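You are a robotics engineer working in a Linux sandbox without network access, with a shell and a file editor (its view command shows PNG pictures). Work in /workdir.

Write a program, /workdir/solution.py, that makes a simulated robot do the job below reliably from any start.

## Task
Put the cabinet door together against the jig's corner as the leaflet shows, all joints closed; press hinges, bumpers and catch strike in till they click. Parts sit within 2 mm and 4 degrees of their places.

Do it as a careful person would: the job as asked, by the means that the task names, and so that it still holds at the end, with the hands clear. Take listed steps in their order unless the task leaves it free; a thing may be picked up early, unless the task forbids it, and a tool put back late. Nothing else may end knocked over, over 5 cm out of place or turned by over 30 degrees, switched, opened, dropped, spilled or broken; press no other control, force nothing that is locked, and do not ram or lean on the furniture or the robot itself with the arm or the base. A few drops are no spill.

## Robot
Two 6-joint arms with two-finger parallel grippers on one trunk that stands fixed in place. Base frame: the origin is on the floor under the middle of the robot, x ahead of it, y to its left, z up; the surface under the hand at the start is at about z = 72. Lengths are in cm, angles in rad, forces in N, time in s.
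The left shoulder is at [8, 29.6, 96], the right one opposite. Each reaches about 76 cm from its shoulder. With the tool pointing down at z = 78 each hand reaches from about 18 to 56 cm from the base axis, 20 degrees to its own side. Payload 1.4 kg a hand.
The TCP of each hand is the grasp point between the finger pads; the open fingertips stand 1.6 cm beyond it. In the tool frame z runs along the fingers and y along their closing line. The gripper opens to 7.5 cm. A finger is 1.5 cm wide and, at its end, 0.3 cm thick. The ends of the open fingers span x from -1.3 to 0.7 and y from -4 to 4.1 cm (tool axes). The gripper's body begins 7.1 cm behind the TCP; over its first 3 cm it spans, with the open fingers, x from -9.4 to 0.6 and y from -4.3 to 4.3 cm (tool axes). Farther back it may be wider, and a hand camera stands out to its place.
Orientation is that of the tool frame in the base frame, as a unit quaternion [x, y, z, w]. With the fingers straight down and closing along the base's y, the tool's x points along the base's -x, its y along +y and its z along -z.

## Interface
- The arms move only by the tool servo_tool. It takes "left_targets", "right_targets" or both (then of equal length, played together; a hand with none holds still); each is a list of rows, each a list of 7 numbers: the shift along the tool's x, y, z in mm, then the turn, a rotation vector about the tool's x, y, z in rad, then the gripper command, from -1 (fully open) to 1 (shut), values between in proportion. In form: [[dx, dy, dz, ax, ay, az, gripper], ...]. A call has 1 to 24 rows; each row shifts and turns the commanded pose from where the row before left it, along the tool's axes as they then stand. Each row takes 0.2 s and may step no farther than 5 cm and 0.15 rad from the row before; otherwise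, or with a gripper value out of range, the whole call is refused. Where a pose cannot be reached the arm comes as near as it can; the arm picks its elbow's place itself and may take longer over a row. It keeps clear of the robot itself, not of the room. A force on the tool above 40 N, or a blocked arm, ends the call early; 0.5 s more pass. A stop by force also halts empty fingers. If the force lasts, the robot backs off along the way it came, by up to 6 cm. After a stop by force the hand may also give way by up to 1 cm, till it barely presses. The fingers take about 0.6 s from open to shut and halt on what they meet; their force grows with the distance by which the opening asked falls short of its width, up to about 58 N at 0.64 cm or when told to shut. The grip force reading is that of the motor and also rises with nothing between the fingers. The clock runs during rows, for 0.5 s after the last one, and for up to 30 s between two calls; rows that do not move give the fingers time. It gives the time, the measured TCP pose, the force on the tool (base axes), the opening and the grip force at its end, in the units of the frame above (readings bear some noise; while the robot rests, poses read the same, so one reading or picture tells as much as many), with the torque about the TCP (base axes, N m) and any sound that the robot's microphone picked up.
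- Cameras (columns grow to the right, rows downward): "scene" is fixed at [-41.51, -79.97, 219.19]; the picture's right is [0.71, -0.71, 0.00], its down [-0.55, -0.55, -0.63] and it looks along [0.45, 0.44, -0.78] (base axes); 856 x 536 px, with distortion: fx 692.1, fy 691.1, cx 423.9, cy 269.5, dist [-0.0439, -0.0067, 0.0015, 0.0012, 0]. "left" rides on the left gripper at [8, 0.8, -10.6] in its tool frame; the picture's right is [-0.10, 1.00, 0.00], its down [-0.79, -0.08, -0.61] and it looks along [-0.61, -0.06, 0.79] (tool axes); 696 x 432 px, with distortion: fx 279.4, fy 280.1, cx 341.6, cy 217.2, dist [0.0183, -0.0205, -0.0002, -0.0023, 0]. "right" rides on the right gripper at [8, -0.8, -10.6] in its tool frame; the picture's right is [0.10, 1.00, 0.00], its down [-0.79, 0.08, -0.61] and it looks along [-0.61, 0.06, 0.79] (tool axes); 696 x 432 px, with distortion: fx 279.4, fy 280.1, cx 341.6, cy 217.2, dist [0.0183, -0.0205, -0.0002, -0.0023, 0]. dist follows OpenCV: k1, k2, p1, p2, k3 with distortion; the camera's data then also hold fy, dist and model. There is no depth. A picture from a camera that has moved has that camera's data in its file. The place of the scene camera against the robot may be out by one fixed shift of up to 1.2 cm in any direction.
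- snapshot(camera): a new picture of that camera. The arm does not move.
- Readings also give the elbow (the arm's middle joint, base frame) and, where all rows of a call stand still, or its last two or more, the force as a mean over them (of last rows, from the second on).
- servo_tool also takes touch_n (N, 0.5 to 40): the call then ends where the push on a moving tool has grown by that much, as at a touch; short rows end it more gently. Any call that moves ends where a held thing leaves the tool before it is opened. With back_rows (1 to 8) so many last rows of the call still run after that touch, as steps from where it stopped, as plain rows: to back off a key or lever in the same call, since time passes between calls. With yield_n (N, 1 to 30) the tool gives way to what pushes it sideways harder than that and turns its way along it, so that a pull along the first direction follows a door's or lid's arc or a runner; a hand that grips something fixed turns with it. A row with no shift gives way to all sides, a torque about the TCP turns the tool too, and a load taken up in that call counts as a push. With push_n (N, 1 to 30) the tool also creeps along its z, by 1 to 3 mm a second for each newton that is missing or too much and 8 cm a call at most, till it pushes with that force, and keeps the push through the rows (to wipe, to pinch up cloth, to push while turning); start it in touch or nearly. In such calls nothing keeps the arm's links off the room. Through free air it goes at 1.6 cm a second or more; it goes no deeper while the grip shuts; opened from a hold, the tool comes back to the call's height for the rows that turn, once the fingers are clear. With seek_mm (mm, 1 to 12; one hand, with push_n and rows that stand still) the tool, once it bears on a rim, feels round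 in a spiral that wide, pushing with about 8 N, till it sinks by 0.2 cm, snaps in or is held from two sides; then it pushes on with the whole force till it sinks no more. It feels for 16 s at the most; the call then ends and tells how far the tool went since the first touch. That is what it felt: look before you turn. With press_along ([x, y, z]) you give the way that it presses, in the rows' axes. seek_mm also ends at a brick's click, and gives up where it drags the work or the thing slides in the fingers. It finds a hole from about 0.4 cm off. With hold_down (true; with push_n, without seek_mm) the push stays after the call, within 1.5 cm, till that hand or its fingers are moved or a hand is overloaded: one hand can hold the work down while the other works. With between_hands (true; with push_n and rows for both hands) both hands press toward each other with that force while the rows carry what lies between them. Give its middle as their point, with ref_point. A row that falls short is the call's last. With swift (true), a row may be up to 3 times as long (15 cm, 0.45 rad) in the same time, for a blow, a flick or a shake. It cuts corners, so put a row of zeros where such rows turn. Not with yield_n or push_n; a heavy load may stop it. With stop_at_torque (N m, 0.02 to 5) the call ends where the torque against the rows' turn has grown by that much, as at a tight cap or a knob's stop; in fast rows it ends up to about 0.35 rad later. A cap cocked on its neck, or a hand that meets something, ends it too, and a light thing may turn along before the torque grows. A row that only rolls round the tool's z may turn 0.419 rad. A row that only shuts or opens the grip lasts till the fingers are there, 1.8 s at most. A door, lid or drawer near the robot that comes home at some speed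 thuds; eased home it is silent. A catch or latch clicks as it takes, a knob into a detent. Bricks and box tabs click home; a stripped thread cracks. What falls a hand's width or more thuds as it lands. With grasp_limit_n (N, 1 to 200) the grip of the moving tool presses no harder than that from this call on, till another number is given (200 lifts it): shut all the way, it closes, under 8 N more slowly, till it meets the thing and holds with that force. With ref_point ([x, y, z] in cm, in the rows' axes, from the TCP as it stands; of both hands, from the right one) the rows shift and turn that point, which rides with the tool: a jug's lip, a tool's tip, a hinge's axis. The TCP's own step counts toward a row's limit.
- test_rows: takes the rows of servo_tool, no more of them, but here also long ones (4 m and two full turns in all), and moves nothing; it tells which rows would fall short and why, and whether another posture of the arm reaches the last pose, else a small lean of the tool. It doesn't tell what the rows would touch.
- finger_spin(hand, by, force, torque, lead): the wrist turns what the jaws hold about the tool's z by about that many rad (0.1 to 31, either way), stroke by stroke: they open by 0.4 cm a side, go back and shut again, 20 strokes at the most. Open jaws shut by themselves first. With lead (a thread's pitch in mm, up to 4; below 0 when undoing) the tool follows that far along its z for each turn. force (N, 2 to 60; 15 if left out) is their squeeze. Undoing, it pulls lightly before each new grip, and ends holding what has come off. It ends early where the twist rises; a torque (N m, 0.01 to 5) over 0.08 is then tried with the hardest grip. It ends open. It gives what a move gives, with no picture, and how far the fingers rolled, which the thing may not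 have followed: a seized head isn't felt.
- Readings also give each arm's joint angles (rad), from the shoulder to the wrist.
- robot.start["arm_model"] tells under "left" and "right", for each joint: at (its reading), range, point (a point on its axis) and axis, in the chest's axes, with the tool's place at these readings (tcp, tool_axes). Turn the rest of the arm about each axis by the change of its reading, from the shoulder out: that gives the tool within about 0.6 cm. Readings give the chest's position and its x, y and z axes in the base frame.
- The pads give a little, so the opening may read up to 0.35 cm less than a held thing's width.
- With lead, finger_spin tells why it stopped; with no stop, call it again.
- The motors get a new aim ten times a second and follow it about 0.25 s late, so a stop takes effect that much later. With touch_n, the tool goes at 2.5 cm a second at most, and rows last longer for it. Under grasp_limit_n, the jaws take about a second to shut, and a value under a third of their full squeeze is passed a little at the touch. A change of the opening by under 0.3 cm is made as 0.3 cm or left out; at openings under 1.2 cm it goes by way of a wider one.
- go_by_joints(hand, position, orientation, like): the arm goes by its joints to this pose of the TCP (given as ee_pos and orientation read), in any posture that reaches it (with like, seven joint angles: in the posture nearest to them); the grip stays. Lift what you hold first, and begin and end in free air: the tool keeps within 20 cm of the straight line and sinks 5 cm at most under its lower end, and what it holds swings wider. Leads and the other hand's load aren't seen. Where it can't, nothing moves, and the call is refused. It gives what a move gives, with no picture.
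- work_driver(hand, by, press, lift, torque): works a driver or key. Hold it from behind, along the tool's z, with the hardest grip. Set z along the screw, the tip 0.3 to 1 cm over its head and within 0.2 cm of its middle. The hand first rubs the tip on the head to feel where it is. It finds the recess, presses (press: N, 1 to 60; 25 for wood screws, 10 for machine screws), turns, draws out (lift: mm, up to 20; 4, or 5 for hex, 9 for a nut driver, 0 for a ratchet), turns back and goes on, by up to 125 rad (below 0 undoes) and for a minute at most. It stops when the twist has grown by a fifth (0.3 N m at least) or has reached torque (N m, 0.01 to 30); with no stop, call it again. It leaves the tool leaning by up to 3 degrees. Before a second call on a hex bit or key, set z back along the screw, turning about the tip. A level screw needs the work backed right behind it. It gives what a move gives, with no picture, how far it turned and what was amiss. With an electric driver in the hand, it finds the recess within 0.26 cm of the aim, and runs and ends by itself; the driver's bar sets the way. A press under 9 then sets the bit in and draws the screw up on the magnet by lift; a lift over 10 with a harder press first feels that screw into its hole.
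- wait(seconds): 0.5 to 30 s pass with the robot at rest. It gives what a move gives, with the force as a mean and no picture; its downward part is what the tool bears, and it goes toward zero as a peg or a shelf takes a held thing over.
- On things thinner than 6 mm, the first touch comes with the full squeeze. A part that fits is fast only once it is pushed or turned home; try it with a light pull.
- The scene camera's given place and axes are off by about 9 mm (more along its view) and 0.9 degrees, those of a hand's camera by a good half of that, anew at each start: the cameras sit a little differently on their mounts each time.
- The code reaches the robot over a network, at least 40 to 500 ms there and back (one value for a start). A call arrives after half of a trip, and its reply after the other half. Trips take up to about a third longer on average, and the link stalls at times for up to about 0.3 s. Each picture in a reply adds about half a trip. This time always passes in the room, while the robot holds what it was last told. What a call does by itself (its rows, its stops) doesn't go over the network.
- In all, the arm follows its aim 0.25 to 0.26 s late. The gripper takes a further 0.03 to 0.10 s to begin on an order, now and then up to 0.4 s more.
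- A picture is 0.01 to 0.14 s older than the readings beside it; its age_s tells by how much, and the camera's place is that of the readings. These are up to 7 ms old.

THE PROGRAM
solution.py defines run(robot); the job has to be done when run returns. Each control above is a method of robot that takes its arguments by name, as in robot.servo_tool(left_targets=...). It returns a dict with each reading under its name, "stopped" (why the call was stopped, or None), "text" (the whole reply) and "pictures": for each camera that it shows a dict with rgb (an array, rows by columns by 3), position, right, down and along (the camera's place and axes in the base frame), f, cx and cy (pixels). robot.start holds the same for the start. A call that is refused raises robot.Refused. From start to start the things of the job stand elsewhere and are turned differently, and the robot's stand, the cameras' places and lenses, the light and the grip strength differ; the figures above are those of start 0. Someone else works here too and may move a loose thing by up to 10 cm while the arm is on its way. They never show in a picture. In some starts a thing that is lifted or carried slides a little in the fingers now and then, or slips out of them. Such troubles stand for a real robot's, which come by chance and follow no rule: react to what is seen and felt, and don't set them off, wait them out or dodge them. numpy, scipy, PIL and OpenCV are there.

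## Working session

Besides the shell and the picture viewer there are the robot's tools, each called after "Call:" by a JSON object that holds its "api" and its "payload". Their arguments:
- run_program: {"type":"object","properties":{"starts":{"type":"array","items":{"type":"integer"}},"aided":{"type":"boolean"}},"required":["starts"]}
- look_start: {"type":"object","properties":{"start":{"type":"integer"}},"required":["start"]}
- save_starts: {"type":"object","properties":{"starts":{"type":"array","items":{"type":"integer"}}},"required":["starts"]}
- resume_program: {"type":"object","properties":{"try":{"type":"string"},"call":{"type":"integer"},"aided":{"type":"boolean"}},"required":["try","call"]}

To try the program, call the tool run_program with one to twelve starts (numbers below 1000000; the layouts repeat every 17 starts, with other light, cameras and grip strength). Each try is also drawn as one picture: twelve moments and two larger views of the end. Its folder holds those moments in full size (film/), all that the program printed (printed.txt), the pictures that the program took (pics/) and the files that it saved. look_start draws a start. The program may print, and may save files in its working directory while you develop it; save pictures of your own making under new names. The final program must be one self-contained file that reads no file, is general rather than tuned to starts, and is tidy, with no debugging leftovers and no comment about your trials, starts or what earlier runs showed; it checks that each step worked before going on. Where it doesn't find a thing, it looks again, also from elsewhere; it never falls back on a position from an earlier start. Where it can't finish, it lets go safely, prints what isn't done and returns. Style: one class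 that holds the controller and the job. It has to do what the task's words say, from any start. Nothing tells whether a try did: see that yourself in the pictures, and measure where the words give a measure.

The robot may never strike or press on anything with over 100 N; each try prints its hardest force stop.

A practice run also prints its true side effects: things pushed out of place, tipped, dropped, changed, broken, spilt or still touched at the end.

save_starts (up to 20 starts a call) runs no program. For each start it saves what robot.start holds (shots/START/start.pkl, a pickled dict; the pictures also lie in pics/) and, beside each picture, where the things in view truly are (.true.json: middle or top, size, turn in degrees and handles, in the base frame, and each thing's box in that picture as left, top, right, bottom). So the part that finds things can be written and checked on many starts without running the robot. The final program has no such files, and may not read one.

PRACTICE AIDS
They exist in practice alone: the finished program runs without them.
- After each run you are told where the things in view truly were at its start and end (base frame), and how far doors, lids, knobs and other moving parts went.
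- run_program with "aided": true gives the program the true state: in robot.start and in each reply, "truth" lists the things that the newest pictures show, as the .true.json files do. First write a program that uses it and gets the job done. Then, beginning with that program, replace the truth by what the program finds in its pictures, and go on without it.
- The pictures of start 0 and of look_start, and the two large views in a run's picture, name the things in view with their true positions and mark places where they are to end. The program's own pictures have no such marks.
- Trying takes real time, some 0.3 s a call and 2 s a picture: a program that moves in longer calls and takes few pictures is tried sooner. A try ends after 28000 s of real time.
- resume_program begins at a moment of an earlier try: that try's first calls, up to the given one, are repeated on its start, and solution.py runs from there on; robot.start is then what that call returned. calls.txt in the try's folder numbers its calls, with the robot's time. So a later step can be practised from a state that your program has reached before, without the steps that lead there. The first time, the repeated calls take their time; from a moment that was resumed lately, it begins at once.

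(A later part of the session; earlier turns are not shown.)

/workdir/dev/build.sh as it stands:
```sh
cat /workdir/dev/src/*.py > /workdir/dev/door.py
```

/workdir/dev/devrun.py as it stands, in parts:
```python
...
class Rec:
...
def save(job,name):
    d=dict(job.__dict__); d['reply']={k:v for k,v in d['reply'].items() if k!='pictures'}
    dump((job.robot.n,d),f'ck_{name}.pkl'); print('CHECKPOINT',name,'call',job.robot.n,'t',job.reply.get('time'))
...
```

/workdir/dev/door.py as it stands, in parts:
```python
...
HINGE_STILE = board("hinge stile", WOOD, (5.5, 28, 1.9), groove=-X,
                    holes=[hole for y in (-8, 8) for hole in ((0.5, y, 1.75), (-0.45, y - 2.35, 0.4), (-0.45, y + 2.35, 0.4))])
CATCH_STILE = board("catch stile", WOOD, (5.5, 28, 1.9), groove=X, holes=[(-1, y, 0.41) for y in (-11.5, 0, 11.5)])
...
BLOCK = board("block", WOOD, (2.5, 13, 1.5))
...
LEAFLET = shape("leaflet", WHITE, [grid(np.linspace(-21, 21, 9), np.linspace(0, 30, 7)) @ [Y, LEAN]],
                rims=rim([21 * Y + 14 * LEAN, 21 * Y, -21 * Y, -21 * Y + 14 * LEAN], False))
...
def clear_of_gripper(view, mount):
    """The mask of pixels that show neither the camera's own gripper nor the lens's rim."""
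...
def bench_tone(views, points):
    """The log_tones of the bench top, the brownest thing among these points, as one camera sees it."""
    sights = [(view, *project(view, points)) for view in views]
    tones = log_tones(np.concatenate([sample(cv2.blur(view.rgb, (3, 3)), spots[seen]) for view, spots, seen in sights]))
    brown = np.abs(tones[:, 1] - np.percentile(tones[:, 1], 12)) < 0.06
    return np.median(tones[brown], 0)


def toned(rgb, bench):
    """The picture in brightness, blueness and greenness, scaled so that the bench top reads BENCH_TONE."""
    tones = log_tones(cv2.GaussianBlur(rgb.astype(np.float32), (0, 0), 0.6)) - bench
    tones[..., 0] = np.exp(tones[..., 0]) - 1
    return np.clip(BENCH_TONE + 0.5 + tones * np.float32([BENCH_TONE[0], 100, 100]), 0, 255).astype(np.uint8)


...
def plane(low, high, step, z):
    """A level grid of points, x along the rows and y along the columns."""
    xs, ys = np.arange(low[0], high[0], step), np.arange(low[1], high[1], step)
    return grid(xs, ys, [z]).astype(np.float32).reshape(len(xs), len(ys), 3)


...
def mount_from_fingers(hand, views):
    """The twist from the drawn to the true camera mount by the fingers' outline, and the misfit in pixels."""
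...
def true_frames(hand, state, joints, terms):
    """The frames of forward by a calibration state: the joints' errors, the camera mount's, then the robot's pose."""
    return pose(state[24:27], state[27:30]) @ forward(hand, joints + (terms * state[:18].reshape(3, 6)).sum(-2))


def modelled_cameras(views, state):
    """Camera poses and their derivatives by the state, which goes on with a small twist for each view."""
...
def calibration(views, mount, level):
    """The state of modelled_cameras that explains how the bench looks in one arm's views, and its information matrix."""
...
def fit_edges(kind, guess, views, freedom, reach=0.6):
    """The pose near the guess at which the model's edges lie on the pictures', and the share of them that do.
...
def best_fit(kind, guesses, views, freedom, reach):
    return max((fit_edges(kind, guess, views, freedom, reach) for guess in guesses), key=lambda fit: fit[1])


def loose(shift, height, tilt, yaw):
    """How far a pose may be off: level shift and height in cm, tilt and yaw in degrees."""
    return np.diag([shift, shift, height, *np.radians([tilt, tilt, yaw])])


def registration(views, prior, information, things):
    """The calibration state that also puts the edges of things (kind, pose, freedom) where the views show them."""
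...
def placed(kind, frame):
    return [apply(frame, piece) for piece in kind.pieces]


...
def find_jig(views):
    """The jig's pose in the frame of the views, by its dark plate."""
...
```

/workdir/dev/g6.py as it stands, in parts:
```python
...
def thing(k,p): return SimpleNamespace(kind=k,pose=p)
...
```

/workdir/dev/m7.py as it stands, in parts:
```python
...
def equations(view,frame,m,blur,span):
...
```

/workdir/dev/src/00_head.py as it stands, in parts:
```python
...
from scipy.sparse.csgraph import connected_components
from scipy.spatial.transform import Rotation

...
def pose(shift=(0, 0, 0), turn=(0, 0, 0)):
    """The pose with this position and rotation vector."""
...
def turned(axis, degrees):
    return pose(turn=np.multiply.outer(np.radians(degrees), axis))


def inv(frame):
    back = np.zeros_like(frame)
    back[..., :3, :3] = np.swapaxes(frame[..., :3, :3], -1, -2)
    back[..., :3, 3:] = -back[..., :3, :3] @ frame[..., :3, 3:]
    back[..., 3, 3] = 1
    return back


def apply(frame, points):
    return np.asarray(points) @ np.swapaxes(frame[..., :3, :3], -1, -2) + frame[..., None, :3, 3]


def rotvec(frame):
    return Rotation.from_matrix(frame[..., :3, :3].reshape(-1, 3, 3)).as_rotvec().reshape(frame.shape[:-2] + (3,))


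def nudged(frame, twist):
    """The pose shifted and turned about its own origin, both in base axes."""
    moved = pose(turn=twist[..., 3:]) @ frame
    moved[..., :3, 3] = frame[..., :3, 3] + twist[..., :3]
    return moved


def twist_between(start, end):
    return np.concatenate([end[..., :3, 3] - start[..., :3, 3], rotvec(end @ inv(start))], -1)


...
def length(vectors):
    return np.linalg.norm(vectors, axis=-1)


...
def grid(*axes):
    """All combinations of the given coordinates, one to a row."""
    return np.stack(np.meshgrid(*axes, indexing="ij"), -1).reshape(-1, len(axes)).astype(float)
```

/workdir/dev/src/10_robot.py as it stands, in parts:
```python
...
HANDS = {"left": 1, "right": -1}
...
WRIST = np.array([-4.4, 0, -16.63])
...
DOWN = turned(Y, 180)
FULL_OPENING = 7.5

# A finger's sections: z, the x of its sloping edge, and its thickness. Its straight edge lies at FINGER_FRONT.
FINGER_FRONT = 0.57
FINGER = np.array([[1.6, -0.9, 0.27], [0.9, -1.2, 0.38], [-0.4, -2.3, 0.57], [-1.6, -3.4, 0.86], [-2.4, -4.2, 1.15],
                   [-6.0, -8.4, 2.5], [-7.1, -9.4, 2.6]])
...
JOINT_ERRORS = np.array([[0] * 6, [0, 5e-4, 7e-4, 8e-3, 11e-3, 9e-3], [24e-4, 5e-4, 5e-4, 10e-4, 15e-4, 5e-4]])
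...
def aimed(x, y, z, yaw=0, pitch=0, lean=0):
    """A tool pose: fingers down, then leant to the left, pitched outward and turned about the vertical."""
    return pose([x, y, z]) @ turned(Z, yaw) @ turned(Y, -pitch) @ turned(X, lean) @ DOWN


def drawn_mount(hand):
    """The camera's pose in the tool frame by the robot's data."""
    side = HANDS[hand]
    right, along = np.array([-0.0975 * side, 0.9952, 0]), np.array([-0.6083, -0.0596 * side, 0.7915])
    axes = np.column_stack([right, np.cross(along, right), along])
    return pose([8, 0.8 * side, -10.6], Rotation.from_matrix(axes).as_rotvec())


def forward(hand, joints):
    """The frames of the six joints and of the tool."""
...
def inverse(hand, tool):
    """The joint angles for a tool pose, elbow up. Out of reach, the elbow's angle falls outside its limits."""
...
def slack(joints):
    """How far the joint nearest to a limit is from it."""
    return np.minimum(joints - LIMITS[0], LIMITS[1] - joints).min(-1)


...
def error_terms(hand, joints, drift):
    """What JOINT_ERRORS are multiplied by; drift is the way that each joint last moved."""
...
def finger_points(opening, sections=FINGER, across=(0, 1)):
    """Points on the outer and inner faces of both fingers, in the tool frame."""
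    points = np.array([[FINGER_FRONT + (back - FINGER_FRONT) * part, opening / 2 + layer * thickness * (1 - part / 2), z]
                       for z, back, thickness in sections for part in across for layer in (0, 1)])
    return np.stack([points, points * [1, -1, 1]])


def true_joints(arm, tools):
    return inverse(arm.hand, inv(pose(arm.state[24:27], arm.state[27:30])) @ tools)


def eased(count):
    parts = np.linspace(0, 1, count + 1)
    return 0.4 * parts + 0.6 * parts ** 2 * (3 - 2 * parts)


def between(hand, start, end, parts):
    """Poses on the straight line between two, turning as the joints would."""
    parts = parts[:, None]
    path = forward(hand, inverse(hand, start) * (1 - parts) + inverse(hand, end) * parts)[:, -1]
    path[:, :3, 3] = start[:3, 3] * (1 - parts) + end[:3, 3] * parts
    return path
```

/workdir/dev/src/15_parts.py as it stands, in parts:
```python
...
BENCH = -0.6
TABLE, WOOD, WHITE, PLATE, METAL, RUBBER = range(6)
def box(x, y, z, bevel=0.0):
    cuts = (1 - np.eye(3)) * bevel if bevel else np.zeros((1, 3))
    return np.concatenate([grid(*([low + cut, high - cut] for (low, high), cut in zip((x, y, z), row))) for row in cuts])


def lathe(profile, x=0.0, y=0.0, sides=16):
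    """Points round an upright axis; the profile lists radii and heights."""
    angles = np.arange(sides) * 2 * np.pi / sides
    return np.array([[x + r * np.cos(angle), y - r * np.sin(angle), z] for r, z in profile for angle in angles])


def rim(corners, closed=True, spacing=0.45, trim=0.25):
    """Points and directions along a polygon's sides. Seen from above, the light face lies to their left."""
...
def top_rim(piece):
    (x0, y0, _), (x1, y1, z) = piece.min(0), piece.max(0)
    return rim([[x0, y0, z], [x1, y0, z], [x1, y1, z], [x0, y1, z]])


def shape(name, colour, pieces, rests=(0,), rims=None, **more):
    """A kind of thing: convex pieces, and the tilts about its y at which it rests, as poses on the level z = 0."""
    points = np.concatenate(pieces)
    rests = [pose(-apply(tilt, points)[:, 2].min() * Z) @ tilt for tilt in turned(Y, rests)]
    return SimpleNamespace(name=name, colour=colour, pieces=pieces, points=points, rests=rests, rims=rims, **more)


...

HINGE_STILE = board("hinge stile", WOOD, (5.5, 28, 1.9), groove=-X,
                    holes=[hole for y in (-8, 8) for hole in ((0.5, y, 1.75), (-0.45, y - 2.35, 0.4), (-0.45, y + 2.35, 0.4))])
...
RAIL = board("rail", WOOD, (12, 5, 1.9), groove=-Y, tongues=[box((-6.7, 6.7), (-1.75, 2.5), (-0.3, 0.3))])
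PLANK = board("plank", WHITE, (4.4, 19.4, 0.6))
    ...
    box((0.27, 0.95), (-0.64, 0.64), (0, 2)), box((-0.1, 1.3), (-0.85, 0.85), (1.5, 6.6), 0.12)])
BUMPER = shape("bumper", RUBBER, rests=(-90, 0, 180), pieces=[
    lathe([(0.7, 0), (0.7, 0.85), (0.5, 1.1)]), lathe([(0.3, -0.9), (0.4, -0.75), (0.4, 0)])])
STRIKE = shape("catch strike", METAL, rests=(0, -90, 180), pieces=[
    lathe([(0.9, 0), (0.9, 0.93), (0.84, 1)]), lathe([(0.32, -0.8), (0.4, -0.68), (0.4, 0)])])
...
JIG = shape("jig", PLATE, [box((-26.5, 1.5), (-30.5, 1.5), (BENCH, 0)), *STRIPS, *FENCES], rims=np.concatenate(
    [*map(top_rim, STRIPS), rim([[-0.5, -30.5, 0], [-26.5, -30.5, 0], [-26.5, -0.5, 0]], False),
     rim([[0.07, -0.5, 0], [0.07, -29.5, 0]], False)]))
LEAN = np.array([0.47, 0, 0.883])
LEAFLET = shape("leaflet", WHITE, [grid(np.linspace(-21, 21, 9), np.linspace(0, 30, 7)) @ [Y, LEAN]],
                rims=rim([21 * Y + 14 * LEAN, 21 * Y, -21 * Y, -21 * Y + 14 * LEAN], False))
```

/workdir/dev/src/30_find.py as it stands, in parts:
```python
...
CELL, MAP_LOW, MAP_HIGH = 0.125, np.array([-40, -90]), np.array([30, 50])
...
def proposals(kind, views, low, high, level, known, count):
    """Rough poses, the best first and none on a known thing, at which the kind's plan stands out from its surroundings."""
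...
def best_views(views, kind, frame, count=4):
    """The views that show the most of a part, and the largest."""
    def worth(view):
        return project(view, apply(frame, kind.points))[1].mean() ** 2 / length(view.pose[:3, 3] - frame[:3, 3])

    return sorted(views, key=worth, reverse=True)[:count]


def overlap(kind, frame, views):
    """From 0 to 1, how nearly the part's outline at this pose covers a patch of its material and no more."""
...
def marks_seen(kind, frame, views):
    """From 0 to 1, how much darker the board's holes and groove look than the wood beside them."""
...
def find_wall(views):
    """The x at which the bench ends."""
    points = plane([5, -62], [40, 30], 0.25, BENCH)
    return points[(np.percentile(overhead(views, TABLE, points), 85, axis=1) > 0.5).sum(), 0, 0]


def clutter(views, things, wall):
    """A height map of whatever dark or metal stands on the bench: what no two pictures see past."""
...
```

```bash
cd /workdir/dev; python - <<'E'
p='src/15_parts.py';s=open(p).read()
a=s.index('def shape(');b=s.index('HINGE_STILE = ')
s=s[:a]+'''def shape(name, colour, pieces, rests=(0,), rims=None, turns=1, **more):
    """A kind of thing: convex pieces, the tilts about its y at which it rests, and the turns that leave it the same."""
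    points = np.concatenate(pieces)
    rests = np.array([pose(-apply(tilt, points)[:, 2].min() * Z) @ tilt for tilt in turned(Y, rests)])
    faces = [np.unique(ConvexHull(piece).equations.round(5), axis=0) for piece in pieces]
    return SimpleNamespace(name=name, colour=colour, pieces=pieces, faces=faces, points=points, rests=rests, rims=rims,
                           turns=turned(Z, np.arange(turns) * 360 / turns), **more)


def board(name, colour, size, holes=(), groove=None, tongues=()):
    """A flat part with holes (x, y, radius) in its top. Its marks are spots that look darker than those beside them."""
    half = np.array(size) / 2
    body = box(*np.column_stack([-half, half]))
    rims = [top_rim(body)] + [rim(lathe([(r, half[2])], x, y, 24 if r > 1 else 8)) for x, y, r in holes]
    marks = [[[x, y, half[2]], (r + 0.5) * X, Z] for x, y, r in holes]
    if groove is not None:
        along = np.cross(groove, Z) * half
        marks += [[groove * half + along * part + 0.1 * Z, 0.58 * Z, groove] for part in (-0.7, -0.35, 0, 0.35, 0.7)]
    return shape(name, colour, [body, *tongues], rims=np.concatenate(rims), turns=1 if marks else 2, half=half,
                 marks=np.array(marks))


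'''+s[b:]
s=s.replace('BUMPER = shape("bumper", RUBBER, rests=(-90, 0, 180), pieces=[','BUMPER = shape("bumper", RUBBER, rests=(-90, 0, 180), turns=24, pieces=[')
s=s.replace('STRIKE = shape("catch strike", METAL, rests=(0, -90, 180), pieces=[','STRIKE = shape("catch strike", METAL, rests=(0, -90, 180), turns=24, pieces=[')
s=s.replace('''[grid(np.linspace(-21, 21, 9), np.linspace(0, 30, 7)) @ [Y, LEAN]],
                rims''','''[grid(np.linspace(-21, 21, 9), np.linspace(0, 30, 7), [0, 0.3]) @ [Y, LEAN, X]],
                rims''')
open(p,'w').write(s)
p='src/00_head.py';s=open(p).read()
s=s.replace("from scipy.spatial.transform","from scipy.spatial import ConvexHull\nfrom scipy.spatial.transform")
open(p,'w').write(s)
p='src/10_robot.py';s=open(p).read()
s=s.replace("FULL_OPENING = 7.5\n","FULL_OPENING = 7.5\nFRICTION = np.array([3, 6, 5.5, 5, 4.5, 4]) / 1000  # how far each joint trails its command\n")
open(p,'w').write(s)
E
cat > src/40_plan.py <<'E'
# ---------------------------------------------------------------- room to move

RADII = np.array([0, 0.125, 0.25, 0.5, 1, 2], np.float32)
ATTITUDES = aimed(0, 0, 0, *grid(np.arange(-180, 180, 15), np.arange(-45, 61, 15), np.arange(-45, 46, 15)).T)


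def raise_map(heights, thing):
    """Raises a height map to the thing's upper faces."""
    for piece, faces in zip(placed(thing.kind, thing.pose), thing.kind.faces):
        first, last = (np.clip((ends[:2] - MAP_LOW) / CELL + 1, 0, heights.shape).astype(int)
                       for ends in (piece.min(0) - CELL, piece.max(0)))
        patch = heights[first[0]:last[0], first[1]:last[1]]
        faces = faces @ inv(thing.pose)
        slopes = np.where(faces[:, 2] < 0, np.minimum(faces[:, 2], -1e-3), np.maximum(faces[:, 2], 1e-3))
        places = MAP_LOW + CELL * grid(*map(np.arange, first, last))
        levels = -(places @ faces[:, :2].T + faces[:, 3] - 0.02) / slopes
        top, bottom = levels[:, slopes > 0].min(1), levels[:, slopes < 0].max(1)
        np.maximum(patch, np.where(top >= bottom, top - 0.02, BENCH).reshape(patch.shape), out=patch, casting="unsafe")


def grown(heights):
    """The height map with everything on it made wider by each of RADII."""
    discs = [cv2.getStructuringElement(cv2.MORPH_ELLIPSE, (2 * round(radius / CELL) + 1,) * 2) for radius in RADII]
    return np.stack([cv2.dilate(heights, disc) for disc in discs], -1)


def under(relief, points):
    cells = np.clip(np.round((points[..., :2] - MAP_LOW) / CELL).astype(int), 0, np.array(relief.shape[:2]) - 1)
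    return relief[cells[..., 0], cells[..., 1]]


def gaps(relief, points):
    """How far points are from what the map shows. Height counts double, as it is the better known."""
    return np.minimum(RADII, 2 * (points[..., 2:].astype(np.float32) - under(relief, points))).max(-1)


def gripper_points(opening):
    """Points on the gripper and its wrist, and how many times more room than the fingertips each of them wants."""
    levels = [1.6, 1.25, 0.9, 0.3, -0.4, -1, -1.6, -2.4, -3.5, -4.7, -6]
    sections = np.column_stack([np.interp(levels, FINGER[::-1, 0], column[::-1]) for column in FINGER.T])
    points = np.concatenate([
        *finger_points(opening, sections, np.linspace(0, 1, 4)),
        grid(np.linspace(-9.4, 0.6, 5), np.linspace(-4.3, 4.3, 5), [-7.1]), box((-9.4, 0.6), (-4.3, 4.3), (-10.1, -10)),
        box((6.5, 9.8), (-2.2, 2.2), (-13, -9.3)), lathe([(4.5, -14), (4.5, -19)], WRIST[0], sides=8)])
    return points, np.interp(points[:, 2], [-7, 0], [4, 1])


def room(arm, relief, tools, opening, load=None):
    """The room round the gripper at these poses, by its tightest point; below zero if the arm cannot get there."""
    points, wants = gripper_points(opening)
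    if load is not None:
        points, wants = np.concatenate([points, load]), np.r_[wants, np.full(len(load), 2)]
    flat, base = tools.reshape(-1, 4, 4), pose(arm.state[24:27], arm.state[27:30])
    result = np.full(len(flat), -1.0)
    reached = np.flatnonzero(slack(true_joints(arm, flat)) > 0.06)
    for batch in np.array_split(reached, len(reached) // 500 + 1):
        world = apply(flat[batch], points)
        x, y, z = np.moveaxis(apply(inv(base), world), -1, 0)
        trunk = np.maximum(x - 14, np.minimum(84 - z, np.hypot(x, y) - 14))
        result[batch] = (np.minimum(gaps(relief, world), trunk) / wants).min(1)
    return result.reshape(tools.shape[:-2])


def strain(arm, tools):
    """A cost for postures near the joints' limits or across the trunk."""
    joints = true_joints(arm, tools)
    return 0.1 / np.maximum(slack(joints), 0.01) + 3 * np.maximum(joints[..., 0] - 0.9, 0)


def awkwardness(arm, relief, tools, opening, hover=2.5):
    """The cost of working at these poses, coming straight down to them; infinite where that cannot be done."""
    clear = room(arm, relief, tools, opening)
    fine = (clear > 0.1) & (slack(true_joints(arm, pose(hover * Z) @ tools)) > 0.04)
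    return np.where(fine, 0.5 / np.maximum(clear, 0.1) + strain(arm, tools), np.inf)


def route(arm, relief, goal, load):
    """The lowest way through free air to the goal, as poses to go to in turn."""
    def clearance(stops):
        path = np.concatenate([between(arm, *pair, np.linspace(0, 1, 25)) for pair in zip(stops, stops[1:])])
        ends = np.minimum(length(path[:, :3, 3] - stops[0][:3, 3]), length(path[:, :3, 3] - goal[:3, 3]))
        return (room(arm, relief, path, arm.opening, load) - np.minimum(0.45, 0.2 * ends - 0.3)).min()

    ways = [[arm.tool, goal]]
    for back, up in sorted(grid([0, 3, 7, 12], [0, 2, 4, 7, 11, 16]).tolist(), key=sum)[1:]:
        level = min(arm.tool[2, 3], goal[2, 3]) + up
        ways.append([arm.tool, *(pose([-back, 0, max(level - end[2, 3], 0)]) @ end for end in (arm.tool, goal)), goal])
    return next((way for way in ways if clearance(way) >= 0), None) or max(ways, key=clearance)


# ---------------------------------------------------------------- grasps

def lowest(tools, opening=0):
    """How far the fingers reach down from the TCP."""
    return (finger_points(opening).reshape(-1, 3) @ np.swapaxes(tools[..., :3, :3], -1, -2))[..., 2].min(-1)


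def board_grasps(kind):
    """Tool poses in a board's frame with the fingers on its long sides, and what each costs."""
    depths, spans = ([0.7], [0, 1.5, 3]) if kind is PLANK else ([0.62, 1.4], np.array([0, 0.15, 0.3]) * kind.half.max())
    flip, pitch, depth, shift = grid([0, 180], np.arange(-45, 56, 7.5), depths, np.unique([spans, np.negative(spans)])).T
    tools = aimed(0, 0, 0, flip, pitch)
    tools[:, 0, 3] = shift - apply(tools, [[-0.15, 0, 1.3]])[:, 0, 0]
    tools[:, 2, 3] = kind.half[2] - depth - lowest(tools)
    costs = np.abs(shift) / 2 + (pitch / 30) ** 2 / depth + 1 / depth
    return turned(Z, 0 if kind is RAIL else 90) @ tools, costs, 2 * kind.half[:2].min()
E
python - <<'E'
p='/workdir/dev/src/10_robot.py';s=open(p).read()
s=s.replace('''def between(hand, start, end, parts):
    """Poses on the straight line between two, turning as the joints would."""
    parts = parts[:, None]
    path = forward(hand, inverse(hand, start) * (1 - parts) + inverse(hand, end) * parts)[:, -1]
''','''def between(arm, start, end, parts):
    """Poses on the straight line between two, turning as the joints would."""
    parts, base = parts[:, None], pose(arm.state[24:27], arm.state[27:30])
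    path = base @ forward(arm.hand, true_joints(arm, start) * (1 - parts) + true_joints(arm, end) * parts)[:, -1]
''')
open(p,'w').write(s)
E
cat > src/50_class.py <<'E'
# ---------------------------------------------------------------- the job

# Where the left hand looks from at first (x, y, z, yaw, pitch, lean); the right one does the same 50 cm to the right.
SURVEY = np.array([[30, 50, 86, 15, -8, 0], [45, 50, 87, 0, 25, 0], [40, 44, 86, -50, 10, 0], [30, 36, 92, -10, -20, 25],
                   [45, 28, 90, 0, 15, 0], [42, 20, 86, 40, 35, 0], [46, 12, 88, -15, 20, -20], [32, 12, 87, -65, -10, 0],
                   [28, 22, 88, 0, -22, 0], [36, 30, 88, 65, -5, 0], [40, 38, 86, -15, 42, -15]])
BENCH_LOW, BENCH_HIGH = np.array([-28, -67]), np.array([20, 31])


class DoorJob:
    def __init__(self, robot):
        self.robot = robot
        self.arms = self.left, self.right = [SimpleNamespace(
            hand=hand, state=np.r_[JOINT_ERRORS.ravel(), np.zeros(12)], mount=drawn_mount(hand), bench=None, joints=None,
            drift=np.zeros(6), lead=np.zeros(6), trim=np.zeros(6), asked=FULL_OPENING, held=None, grasp=None, parked=False)
            for hand in HANDS]
        self.read(robot.start)
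        for arm in self.arms:
            arm.command = arm.reading
        self.things, self.clutter = [], None

    # ------------------------------------------------------------ controller

    def read(self, reply):
        """Takes in a reply. The joints' readings are coarser than the tool's, so they are worked out from that."""
        for arm in self.arms:
            hand = arm.hand
            reading = pose(reply[f"{hand}_ee_pos"], Rotation.from_quat(reply[f"{hand}_orientation"]).as_rotvec())
            by_joints = forward(hand, np.delete(reply[f"{hand}_joint angles"], 2))[-1]
            arm.reading = nudged(reading, twist_between(reading, by_joints) * np.repeat([0, 0.5], 3))
            joints = inverse(hand, arm.reading)
            if arm.joints is not None:
                arm.drift = np.clip(arm.drift + (joints - arm.joints) / 0.004, -1, 1)
            arm.joints, arm.terms = joints, error_terms(hand, joints, arm.drift)
            arm.tool = true_frames(hand, arm.state, joints, arm.terms)[-1]
            arm.opening = reply[f"{hand}_opening"]
            if arm.held:
                arm.held.pose = arm.tool @ inv(arm.grasp)
        self.reply = reply

    def play(self, *moves, **options):
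        """Plays paths of commanded poses, given as (arm, path); true if nothing stopped them."""
        rows = {}
        for arm, path in moves:
            steps = inv(np.concatenate([[arm.command], path[:-1]])) @ path
            grip = np.full(len(path), 1 - 2 * arm.asked / FULL_OPENING)
            rows[f"{arm.hand}_targets"] = np.column_stack([10 * steps[:, :3, 3], rotvec(steps), grip]).tolist()
        for first in range(0, len(path), 24):
            self.read(self.robot.servo_tool(**{key: part[first:first + 24] for key, part in rows.items()}, **options))
            if self.reply["stopped"]:
                break
        for arm, path in moves:
            lost = self.reply["stopped"] or length(arm.reading[:3, 3] - path[-1, :3, 3]) > 4
            arm.command = arm.reading if lost else path[-1]
        return not self.reply["stopped"]

    def commands(self, arm, path):
        """What to command so that the tool truly follows a path: each joint is led by its friction."""
        joints = true_joints(arm, path)
        joints -= (error_terms(arm.hand, joints, arm.drift) * arm.state[:18].reshape(3, 6)).sum(1)
        for step, target in zip(np.diff(joints, axis=0), joints[1:]):
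            arm.lead = np.clip(arm.lead + 3 * step, -FRICTION, FRICTION)
            target += arm.lead + arm.trim
        return forward(arm.hand, joints[1:])[:, -1]

    def move(self, *ways, pace=4.0, **options):
        """Moves each arm through its true poses, given as (arm, pose, ...), at so many cm a row; true unless stopped."""
        paths = [[arm.tool] for arm, *_ in ways]
        for leg in range(1, len(ways[0])):
            for count in itertools.count(1):
                parts = [between(way[0], path[-1], way[leg], eased(count)) for way, path in zip(ways, paths)]
                steps = np.concatenate([inv(part[:-1]) @ part[1:] for part in parts])
                if length(steps[:, :3, 3]).max() <= pace and length(rotvec(steps)).max() <= min(0.12, pace / 15):
                    break
            for path, part in zip(paths, parts):
                path.extend(part[1:])
        moves = [(way[0], self.commands(way[0], np.array(path))) for way, path in zip(ways, paths)]
        for arm, _ in moves:
            arm.parked = False
        return self.play(*((arm, reachable_steps(arm.command, path)) for arm, path in moves), **options)

    def settle(self, arm, goal, tolerance=0.08):
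        """Corrects a free arm till its tool is at the goal; returns how far off it stays."""
        for _ in range(6):
            error = twist_between(arm.tool, goal)
            if length(error * np.repeat([1, 5], 3)) < tolerance or length(error[:3]) > 1.5:
                break
            arm.trim = np.clip(arm.trim + 0.8 * (true_joints(arm, goal) - true_joints(arm, arm.tool)), -0.03, 0.03)
            self.move((arm, goal))
        return length(arm.tool[:3, 3] - goal[:3, 3])

    def set_fingers(self, opening, *arms, **options):
        for arm in arms:
            arm.asked = float(np.clip(opening, 0, FULL_OPENING))
        self.play(*((arm, np.array([arm.command] * 3)) for arm in arms), **options)

    def snapshot(self, arm):
        picture = self.robot.snapshot(camera=arm.hand)["pictures"][arm.hand]
        lens = np.array([[picture["f"], 0, picture["cx"] - 0.5], [0, picture["fy"], picture["cy"] - 0.5], [0, 0, 1]])
        view = SimpleNamespace(hand=arm.hand, rgb=picture["rgb"], lens=lens, distortion=np.array(picture["dist"], float),
                               joints=arm.joints, terms=arm.terms, opening=arm.opening, pose=arm.tool @ arm.mount)
        view.clear = clear_of_gripper(view, arm.mount)
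        if arm.bench is not None:
            view.tones = toned(view.rgb, arm.bench)
        return view

    # ------------------------------------------------------------ calibration and survey

    def calibrate(self):
        """Finds each camera's mount, each arm's errors, and the jig, whose frame is the world from here on."""
        self.move((self.left, aimed(40, 40, 104, 0, 68)), (self.right, aimed(40, -25, 104, 0, 68)))
        fingers, views = ({hand: [] for hand in HANDS} for _ in range(2))
        for next_opening in (4, 0):
            for arm in self.arms:
                fingers[arm.hand].append(self.snapshot(arm))
            self.set_fingers(next_opening, *self.arms)
        for arm in self.arms:
            arm.state[18:24] = mount_from_fingers(arm.hand, fingers[arm.hand])[0]
            arm.mount = nudged(drawn_mount(arm.hand), arm.state[18:24])
        for stand in SURVEY:
            self.move((self.left, aimed(*stand)), (self.right, aimed(*stand - [0, 50, 0, 0, 0, 0])))
            for arm in self.arms:
                views[arm.hand].append(self.snapshot(arm))
        for arm in self.arms:
            own = arm.views = views[arm.hand]
            arm.prior, arm.information = calibration(own, arm.state[18:24], 73)
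            for view, camera in zip(own, modelled_cameras(own, arm.prior)[0]):
                view.pose = camera
            side = 25 * HANDS[arm.hand]
            arm.bench = bench_tone(own, plane([25, side - 30], [62, side + 30], 0.7, 72))
            for view in own:
                view.tones = toned(view.rgb, arm.bench)
            jig, share = find_jig(own)
            if share < 0.5:
                raise RuntimeError("the jig isn't seen")
            arm.prior[24:30] = np.r_[inv(jig)[:3, 3], rotvec(inv(jig))]
            arm.information[24:30, 24:30] = np.diag(np.repeat([1, 0.015], 3) ** -2)
            self.register(arm, [(JIG, np.eye(4), np.zeros((0, 6)))])

    def register(self, arm, things):
        state = registration(arm.views, arm.prior, arm.information, things)
        arm.state, arm.mount = state[:30], nudged(drawn_mount(arm.hand), state[18:24])
        self.read(self.reply)
E
cat >> src/10_robot.py <<'E'
def reachable_steps(start, path):
    """The path with its first poses drawn toward the start, so that no step is longer than a row may be."""
    path = path.copy()
    for i, goal in enumerate(path):
        step = twist_between(start, goal)
        start = path[i] = nudged(start, step / max(1, length(step[:3]) / 4.9, length(step[3:]) / 0.148))
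    return path


E
grep -n "def aimed" -A4 src/10_robot.py
```

```text
38:def aimed(x, y, z, yaw=0, pitch=0, lean=0):
39-    """A tool pose: fingers down, then leant to the left, pitched outward and turned about the vertical."""
40-    return pose([x, y, z]) @ turned(Z, yaw) @ turned(Y, -pitch) @ turned(X, lean) @ DOWN
41-
42-
```

```bash
cd /workdir/dev; cat >> src/30_find.py <<'E'


def judged(kind, guesses, views, freedom, reach):
    """The best of the poses fitted from these guesses, with its score: about 1 for the real thing, below 0.5 for none."""
    fits = []
    for guess in guesses:
        nearest = best_views(views, kind, guess, 6)
        frame, share = fit_edges(kind, guess, nearest, freedom, reach)
        if kind.rims is None:
            share *= 1.5 * overlap(kind, frame, nearest)
        elif len(kind.marks):
            share *= 0.55 + 0.55 * marks_seen(kind, frame, nearest)
        fits.append((frame, share))
    return max(fits, key=lambda fit: fit[1])


def exposed(thing, relief):
    """The thing's kind without those rims that lie against or under something else."""
    if thing.kind.rims is None:
        return thing.kind
    points = apply(thing.pose, thing.kind.rims[:, 0])
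    return SimpleNamespace(**{**vars(thing.kind), "rims": thing.kind.rims[points[:, 2] > under(relief, points)[:, 2] + 0.1]})
E
cat > src/60_handle.py <<'E'

    def survey(self):
        """Finds the boards and whatever is in the way, and lets the boards improve the calibration."""
        views = self.left.views + self.right.views
        leaflet = best_fit(LEAFLET, pose(grid([2], [-13, -11.5, -10], [BENCH])), views, loose(0.3, 0, 0, 1), 1)[0]
        self.things = [SimpleNamespace(kind=kind, pose=frame, fixed=True) for kind, frame in ((JIG, np.eye(4)), (LEAFLET, leaflet))]
        for kind in (HINGE_STILE, CATCH_STILE, RAIL, RAIL, PLANK, PLANK, PLANK, BLOCK):
            frame, score = self.spot(kind, views, BENCH_LOW, BENCH_HIGH)
            if score > 0.4:
                self.things.append(SimpleNamespace(kind=kind, pose=frame, fixed=kind is BLOCK))
        for arm in self.arms:
            near = [thing for thing in self.things[2:] if (thing.pose[1, 3] > 0) == (arm is self.left)]
            self.register(arm, [(JIG, np.eye(4), np.zeros((0, 6)))] + [
                (thing.kind, thing.pose, self.freedom(thing.kind)) for thing in near])
        wall = find_wall(views)
        self.clutter = clutter(views, self.things, wall)
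        self.clutter[round((wall - MAP_LOW[0]) / CELL):] = 60

    @staticmethod
    def freedom(kind):
        return loose(0.6, 0.4, 8, 3) if kind is PLANK else loose(0.6, 0, 0, 4)

    def spot(self, kind, views, low, high):
        guesses = proposals(kind, views, low, high, 0.2 if kind is PLANK else BENCH, self.things, 3)
        guesses = [guess @ flip for guess in guesses for flip in turned(Z, [0, 180][:2 // len(kind.turns)])]
        return judged(kind, guesses, views, self.freedom(kind), 0.8)

    # ------------------------------------------------------------ moving about and looking

    def relief(self, *without):
        """The height map of the bench, as grown() gives it, without these things and those in the hands."""
        heights = self.clutter.copy()
        for thing in self.things:
            if not any(thing is other for other in (*without, self.left.held, self.right.held)):
                raise_map(heights, thing)
        return grown(heights)

    def travel(self, arm, goal):
        """Takes a hand through free air to a pose, with the other one out of its way."""
        other = self.right if arm is self.left else self.left
        if not other.parked:
            side = HANDS[other.hand]
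            self.go(other, pose(other.state[24:27], other.state[27:30]) @ aimed(26, 50 * side, 92, 35 * side))
            other.parked = True
        self.go(arm, goal)

    def go(self, arm, goal):
        load = apply(inv(arm.grasp), outline(arm.held.kind)) if arm.held else None
        if not self.move((arm, *route(arm, self.relief(), goal, load)[1:]), pace=2.5 if arm.held else 4):
            raise RuntimeError(f"the {arm.hand} hand was {self.reply['stopped']}")

    def look(self, point, distance, count=1):
        """Pictures of a point from about this distance, from as steeply above as can be, each from another side."""
        relief, views = self.relief(), []
        stands = pose(point) @ ATTITUDES @ pose(-np.array([8, 0, -10.6]) - distance * np.array([-0.33, 0, 0.944]))
        sights = apply(ATTITUDES, [[-0.33, 0, 0.944]])[:, 0]
        rays_back = point + 0.5 * Z - sights[:, None] * np.arange(1, 12)[:, None]
        costs = 8 * (1 + sights[:, 2]) + 3 * (under(relief, rays_back)[..., 0] > rays_back[..., 2]).any(1)
        costs = costs + [np.where(room(arm, relief, stands, arm.opening) > 0.4, strain(arm, stands), np.inf) for arm in self.arms]
        for _ in range(count):
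            effort = [np.abs(true_joints(arm, stands) - arm.joints).max(1) / 2 + arm.parked for arm in self.arms]
            side, best = np.unravel_index((costs + effort).argmin(), costs.shape)
            if np.isinf(costs[side, best]):
                break
            self.travel(self.arms[side], stands[best])
            views.append(self.snapshot(self.arms[side]))
            costs += 6 * np.exp(-(length(sights - sights[best]) / 0.5) ** 2)
        return views

    def confirm(self, thing, views, reach=0.6, freedom=None):
        """Fits a thing to new pictures near where it is thought to be; true if it is there."""
        kind = exposed(thing, self.relief(thing))
        frame, share = fit_edges(kind, thing.pose, views, self.freedom(thing.kind) if freedom is None else freedom, reach)
        self.note("confirm", thing.kind.name, round(share, 2), twist_between(thing.pose, frame), frame[:3, 3])
        if share > 0.55:
            thing.pose = frame
        return share > 0.55

    def note(self, *words):
        print(f"[{self.reply['time']:.0f}]", *words)

    # ------------------------------------------------------------ carrying

    def stages(self, thing, relief):
        """Poses at which the thing could be put down for a new grip: on flat, free places that both hands reach."""
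        radius = length(thing.kind.points[:, :2]).max()
        frames = turned(Z, np.arange(0, 360, 30))[:, None] @ thing.kind.rests
        places = grid(np.arange(-24, 0, 2.5), np.arange(-55, 26, 2.5), [0])
        places[:, 2] = under(relief, places)[:, 0]
        places = places[(places[:, 2] <= 0.01) & (under(relief, places)[:, 5] < places[:, 2] + 0.7)]
        poses = (pose(places)[:, None, None] @ frames).reshape(len(places), -1, 4, 4)
        ground = under(relief, apply(poses, outline(thing.kind))) - places[:, 2, None, None, None]
        fits = (ground[..., 3].max(-1) < 0.05) & (ground[..., 0].min(-1) > -0.05) & (apply(poses, thing.kind.points)[..., 0].min(-1) > -29)
        chosen, worth = [], fits.mean(1) - 0.01 * length(places - [-16, -18, 0])
        for _ in range(6):
            best = worth.argmax()
            chosen.append(poses[best][fits[best]])
            worth[length(places - places[best]) < max(9, radius)] = -9
        return np.concatenate(chosen)

    def plan(self, thing, goals, penalties):
        """The first step of the cheapest way to one of the goals: the hand, its grasp and opening, and where to let go."""
        grasps, costs, width = board_grasps(thing.kind)
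        relief, around = self.relief(thing), self.relief()
        goals, penalties = (goals[:, None] @ thing.kind.turns).reshape(-1, 4, 4), np.repeat(penalties, len(thing.kind.turns))
        openings = np.minimum(width + np.array([0.6, 1.1, 1.9]), FULL_OPENING)
        takes = np.array([[awkwardness(arm, around, thing.pose @ grasps, opening) for opening in openings] for arm in self.arms])
        first = np.where([room(arm, relief, thing.pose @ grasps, width) > 0 for arm in self.arms], takes.min(1) + costs, np.inf)
        stops, remaining = goals, penalties
        holds = np.array([awkwardness(arm, relief, goals[:, None] @ grasps, width + 0.35) for arm in self.arms])
        if (first[:, None] + holds + remaining[:, None]).min() > 12:
            stages = self.stages(thing, relief)
            between_holds = np.array([awkwardness(arm, relief, stages[:, None] @ grasps, width + 1.1) for arm in self.arms])
            stops, holds = np.concatenate([goals, stages]), np.concatenate([holds, between_holds], 1)
            remaining = np.r_[penalties, np.full(len(stages), np.inf)]
            for _ in range(3):
                onward = (holds + remaining[:, None]).min(1) + costs
                remaining[len(goals):] = (between_holds + onward[:, None]).min((0, 2)) + 6
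        total = first[:, None] + holds + remaining[:, None]
        side, stop, grasp = np.unravel_index(total.argmin(), total.shape)
        self.note("plan", thing.kind.name, self.arms[side].hand, "cost", total.min().round(1), first[side, grasp].round(1), "stop", stop, "of", len(goals), stops[stop][:3, 3],
                  "tool z", (thing.pose @ grasps[grasp])[:3, 2], "at", grasps[grasp][:3, 3])
        if np.isinf(total.min()):
            return None
        return SimpleNamespace(arm=self.arms[side], grasp=grasps[grasp], width=width, release=stops[stop],
                               opening=openings[takes[side, :, grasp].argmin()], last=stop < len(goals))

    def descend(self, arm, goal, height):
        """Brings the tool straight down to the goal, correcting it at this height; returns how far off it stays."""
        self.move((arm, pose(height * Z) @ goal), pace=1)
        self.settle(arm, pose(height * Z) @ goal)
        self.move((arm, goal), pace=0.4)
        return length(arm.tool[:3, 3] - goal[:3, 3])

    def hover(self, arm, tool, height):
        """The pose this high over another, or as high as the arm gets."""
        poses = pose(np.linspace(height, 2, 8)[:, None] * Z) @ tool
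        return poses[np.argmax(slack(true_joints(arm, poses)) > 0.04)]

    def pick(self, thing, step):
        """Takes a thing as planned; false if it had moved or isn't in the fingers."""
        arm, before = step.arm, thing.pose
        self.set_fingers(step.opening, arm)
        self.travel(arm, self.hover(arm, thing.pose @ step.grasp, 5))
        if not self.confirm(thing, [self.snapshot(arm)]) or length(thing.pose[:3, 3] - before[:3, 3]) > 0.5:
            return False
        tool = thing.pose @ step.grasp
        depth = apply(thing.pose, thing.kind.points)[:, 2].max() - tool[2, 3] - lowest(tool)
        off = self.descend(arm, tool, min(depth, 1.5) + 0.4)
        self.note(" down", twist_between(tool, arm.tool))
        off = self.settle(arm, tool) if off < 0.35 else off
        self.note(" settled", twist_between(tool, arm.tool))
        self.set_fingers(0, arm)
        self.note(" closed", arm.opening, self.reply[f"{arm.hand}_finger_force"], twist_between(tool, arm.tool))
        arm.held, arm.grasp = thing, inv(thing.pose) @ arm.tool
        self.move((arm, self.hover(arm, arm.tool, 4)), pace=1)
        return self.check_grasp(arm)

    def check_grasp(self, arm):
        """Measures how the thing lies in the fingers; false if it isn't there."""
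        thing, axes = arm.held, np.kron(np.eye(2), arm.tool[:3, :3].T)
        found = self.confirm(thing, [self.snapshot(arm)], 0.6, np.diag([0.4, 0.1, 0.4, 0.01, 0.1, 0.01]) @ axes)
        arm.grasp = inv(thing.pose) @ arm.tool
        self.note(" in hand", found, arm.opening, arm.grasp[:3, 3])
        return found

    def put(self, step):
        arm = step.arm
        self.travel(arm, self.hover(arm, step.release @ arm.grasp, 3))
        self.check_grasp(arm)
        tool = step.release @ arm.grasp
        self.descend(arm, pose(-0.15 * Z) @ tool, 1.5)
        self.note(" put", twist_between(tool, arm.tool))
        thing, arm.held = arm.held, None
        self.set_fingers(step.width + 0.45, arm)
        self.move((arm, self.hover(arm, arm.tool, 5)), pace=1)
        thing.pose = step.release
        return self.confirm(thing, [self.snapshot(arm)])

    def carry(self, thing, goals, penalties):
        for _ in range(6):
            step = self.plan(thing, goals, penalties)
            if self.pick(thing, step):
                self.put(step)
                if step.last:
                    return
        raise RuntimeError("carry")

    # ------------------------------------------------------------ pushing

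    def push(self, thing, goal, way, beyond):
        """Pushes a board along x or y with the shut fingertips, aiming this far beyond where its goal stops it."""
        kind, relief, around = thing.kind, self.relief(thing), self.relief()
        along = way @ goal[:3, :3]
        piece = min(kind.pieces, key=lambda piece: (piece @ along).min())
        middle = piece.mean(0)
        face = middle - along * (middle @ along - (piece @ along).min())
        start, end = (apply(frame, [face])[0] for frame in (thing.pose, goal))
        tips = apply(ATTITUDES, gripper_points(0)[0][:176])
        tips[..., 2] += 0.3 - tips[..., 2].min(1, keepdims=True)
        ahead = np.where(tips[..., 2] < apply(thing.pose, piece)[:, 2].max() + 0.1, tips @ way, -9)
        lead, touching = ahead.max(1), ahead > ahead.max(1, keepdims=True) - 0.05
        side = np.cross(Z, way)
        aside = (tips @ side * touching).sum(1) / touching.sum(1)
        width = np.where(touching, tips @ side - aside[:, None], 0).max(1)
        tools = pose(start * [1, 1, 0] - np.outer(lead, way) - np.outer(aside, side) + np.outer(0.3 - lowest(ATTITUDES), Z)) @ ATTITUDES
        travel = (end - start) @ way
        starts, ends = pose(-0.7 * way) @ tools, pose(travel * way) @ tools
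        costs = np.array([awkwardness(arm, around, starts, 0) + awkwardness(arm, relief, pose(-0.8 * way) @ ends, 0, 1) + 2 * arm.parked
                          + np.abs(true_joints(arm, starts) - arm.joints).max(1) / 2 for arm in self.arms])
        costs += 4 * (1 + ATTITUDES[:, 2, 2]) - 2 * width
        hand, best = np.unravel_index(costs.argmin(), costs.shape)
        if np.isinf(costs[hand, best]):
            raise RuntimeError(f"no hand can push the {kind.name}")
        arm = self.arms[hand]
        self.set_fingers(0, arm)
        self.travel(arm, self.hover(arm, starts[best], 3))
        self.descend(arm, starts[best], 0.6)
        self.note(" push", kind.name, way, arm.hand, "cost", costs.min().round(1), "tool", ATTITUDES[best][:3, 2], ATTITUDES[best][:3, 0], "travel %.2f" % travel, twist_between(starts[best], arm.tool)[:3])
        self.move((arm, pose(beyond * way) @ ends[best]), pace=0.4)
        self.note(" pushed", twist_between(ends[best], arm.tool), self.reply[f"{arm.hand}_ft_force"], self.reply["stopped"])
        reached = min((arm.tool - tools[best])[:3, 3] @ way, travel)
        thing.pose = pose(reached * way) @ thing.pose
        back = pose(-0.5 * way) @ arm.tool
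        self.move((arm, back, self.hover(arm, back, 4)), pace=1)
        return arm
E
cat >> src/40_plan.py <<'E'


def outline(kind):
    """Points all round a thing, close enough together to check its room by."""
    if kind.rims is None:
        return kind.points[::3]
    counts = np.ceil(kind.half[:2] * 1.5).astype(int) + 1
    bottom = grid(*(np.linspace(-half, half, count) for half, count in zip(kind.half, counts)), [-kind.half[2]])
    return np.concatenate([kind.points, bottom[(np.abs(bottom[:, :2]) > kind.half[:2] - 0.01).any(1)]])
E
sh build.sh; cat > /workdir/solution.py <<'E'
import sys; sys.path.insert(0,'/workdir/dev')
from devrun import *
def run(robot):
    rb=Rec(robot);j=DoorJob(rb);j.calibrate();j.survey()
    for t in j.things: print(t.kind.name,t.pose[:3,3])
    j.read(rb.wait(seconds=.5));save(j,'cal')
E
```

```text
(no output)
```

Call:
{"api": "run_program", "payload": {"starts": [13,7]}}

```text
start 13: the program ran to its end; ended at 71 s after 41 calls; force stops 0; side effects: none; picture: runs/009_start13/film.png
truly, at the start (base frame, cm): hinge stile middle [37.0, 38.8, 72.9], turned 3.0 degrees; catch stile middle [37.2, 30.6, 72.9], turned -1.0 degrees; door rail middle [31.1, 47.9, 72.9], turned -94.0 degrees; door rail middle [49.1, 49.0, 72.9], turned -85.0 degrees; door plank middle [35.0, -13.4, 73.2], turned 0.0 degrees; door plank middle [35.5, -19.7, 73.2], turned 0.0 degrees; door plank middle [36.9, -30.6, 73.0], turned -2.0 degrees; cup hinge middle [51.4, -19.2, 73.1], turned 23.0 degrees; cup hinge middle [65.1, -30.7, 73.1], turned -54.0 degrees; press-in bumper middle [56.2, -33.9, 72.7], turned -99.0 degrees; catch strike middle [43.5, -40.4, 72.9], turned 73.0 degrees; press-in bumper middle [60.4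, -18.4, 72.7], turned -141.0 degrees; leg socket middle [32.5, -48.5, 74.0], turned -97.0 degrees; leg socket middle [41.5, -48.5, 74.0], turned -82.0 degrees; leg socket middle [32.5, -57.5, 74.0], turned -85.0 degrees; leg socket middle [41.5, -57.5, 74.0], turned -93.0 degrees
truly, at the end (base frame, cm): hinge stile middle [37.0, 38.8, 72.9], turned 3.0 degrees; catch stile middle [37.2, 30.6, 72.9], turned -1.0 degrees; door rail middle [31.1, 47.9, 72.9], turned -94.0 degrees; door rail middle [49.1, 49.0, 72.9], turned -85.0 degrees; door plank middle [35.0, -13.4, 73.2], turned 0.0 degrees; door plank middle [35.5, -19.7, 73.2], turned 0.0 degrees; door plank middle [36.9, -30.6, 73.0], turned -2.0 degrees; cup hinge middle [51.4, -19.2, 73.1], turned 23.0 degrees; cup hinge middle [65.1, -30.7, 73.1], turned -54.0 degrees; press-in bumper middle [56.2, -33.9, 72.7], turned -99.0 degrees; catch strike middle [43.5, -40.4, 72.9], turned 73.0 degrees; press-in bumper middle [60.4, -18.4, 72.7], turned -141.0 degrees; cabinet leg middle [50.2, -39.8, 75.7], turned -90.0 degrees; door leaflet middle [63.4, 12.5, 85.3], turned -90.0 degrees; cabinet leg middle [50.2, -46.2, 75.7], turned -90.0 degrees; leg socket middle [41.5, -48.5, 74.0], turned -82.0 degrees
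jig [0. 0. 0.]
leaflet [  2.13 -11.52  -0.6 ]
hinge stile [-14.69  14.83   0.35]
catch stile [-14.52   6.64   0.35]
rail [-20.58  23.89   0.35]
plank [-14.87 -54.55   0.82]
plank [-16.71 -37.49   0.73]
plank [-16.27 -43.69   0.89]
block [  6.   -44.53   0.15]
CHECKPOINT cal call 41 t 71.3

start 7: the program ran to its end; ended at 70 s after 41 calls; force stops 0; side effects: none; picture: runs/009_start7/film.png
truly, at the start (base frame, cm): hinge stile middle [40.6, 30.8, 72.9], turned -1.0 degrees; catch stile middle [37.5, 21.2, 72.9], turned -179.0 degrees; door rail middle [30.2, 39.6, 72.9], turned -101.0 degrees; door rail middle [54.0, 41.6, 72.9], turned -90.0 degrees; door plank middle [34.0, -21.6, 73.2], turned 4.0 degrees; door plank middle [35.8, -28.9, 73.2], turned 4.0 degrees; door plank middle [33.3, -36.6, 73.2], turned -4.0 degrees; cup hinge middle [52.1, -35.3, 73.1], turned 18.0 degrees; cup hinge middle [59.2, -45.1, 73.1], turned 178.0 degrees; press-in bumper middle [38.7, -44.2, 72.7], turned -24.0 degrees; catch strike middle [51.4, -28.1, 72.9], turned -115.0 degrees; press-in bumper middle [65.3, -31.5, 72.7], turned -179.0 degrees; leg socket middle [32.5, -58.5, 74.0], turned -97.0 degrees; leg socket middle [41.5, -58.5, 74.0], turned -82.0 degrees; leg socket middle [32.5, -67.5, 74.0], turned -85.0 degrees; leg socket middle [41.5, -67.5, 74.0], turned -93.0 degrees
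truly, at the end (base frame, cm): hinge stile middle [40.6, 30.8, 72.9], turned -1.0 degrees; catch stile middle [37.5, 21.2, 72.9], turned -179.0 degrees; door rail middle [30.2, 39.6, 72.9], turned -101.0 degrees; door rail middle [54.0, 41.6, 72.9], turned -90.0 degrees; door plank middle [34.0, -21.6, 73.2], turned 4.0 degrees; door plank middle [35.8, -28.9, 73.2], turned 4.0 degrees; door plank middle [33.3, -36.6, 73.2], turned -4.0 degrees; cup hinge middle [52.1, -35.3, 73.1], turned 18.0 degrees; cup hinge middle [59.2, -45.1, 73.1], turned 178.0 degrees; press-in bumper middle [38.7, -44.2, 72.7], turned -24.0 degrees; catch strike middle [51.4, -28.1, 72.9], turned -115.0 degrees; press-in bumper middle [65.3, -31.5, 72.7], turned -179.0 degrees; door leaflet middle [63.4, 2.5, 85.3], turned -90.0 degrees; cabinet leg middle [50.2, -49.8, 75.7], turned -90.0 degrees
jig [0. 0. 0.]
leaflet [  2.16 -11.51  -0.6 ]
hinge stile [-11.09  16.8    0.35]
catch stile [-14.22   7.2    0.35]
rail [-21.4   25.58   0.35]
rail [ 2.28 27.56  0.35]
plank [-18.42 -50.48   0.8 ]
plank [-15.91 -42.83   0.76]
plank [-17.72 -35.52   0.73]
block [  5.92 -44.46   0.15]
CHECKPOINT cal call 41 t 69.7
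```

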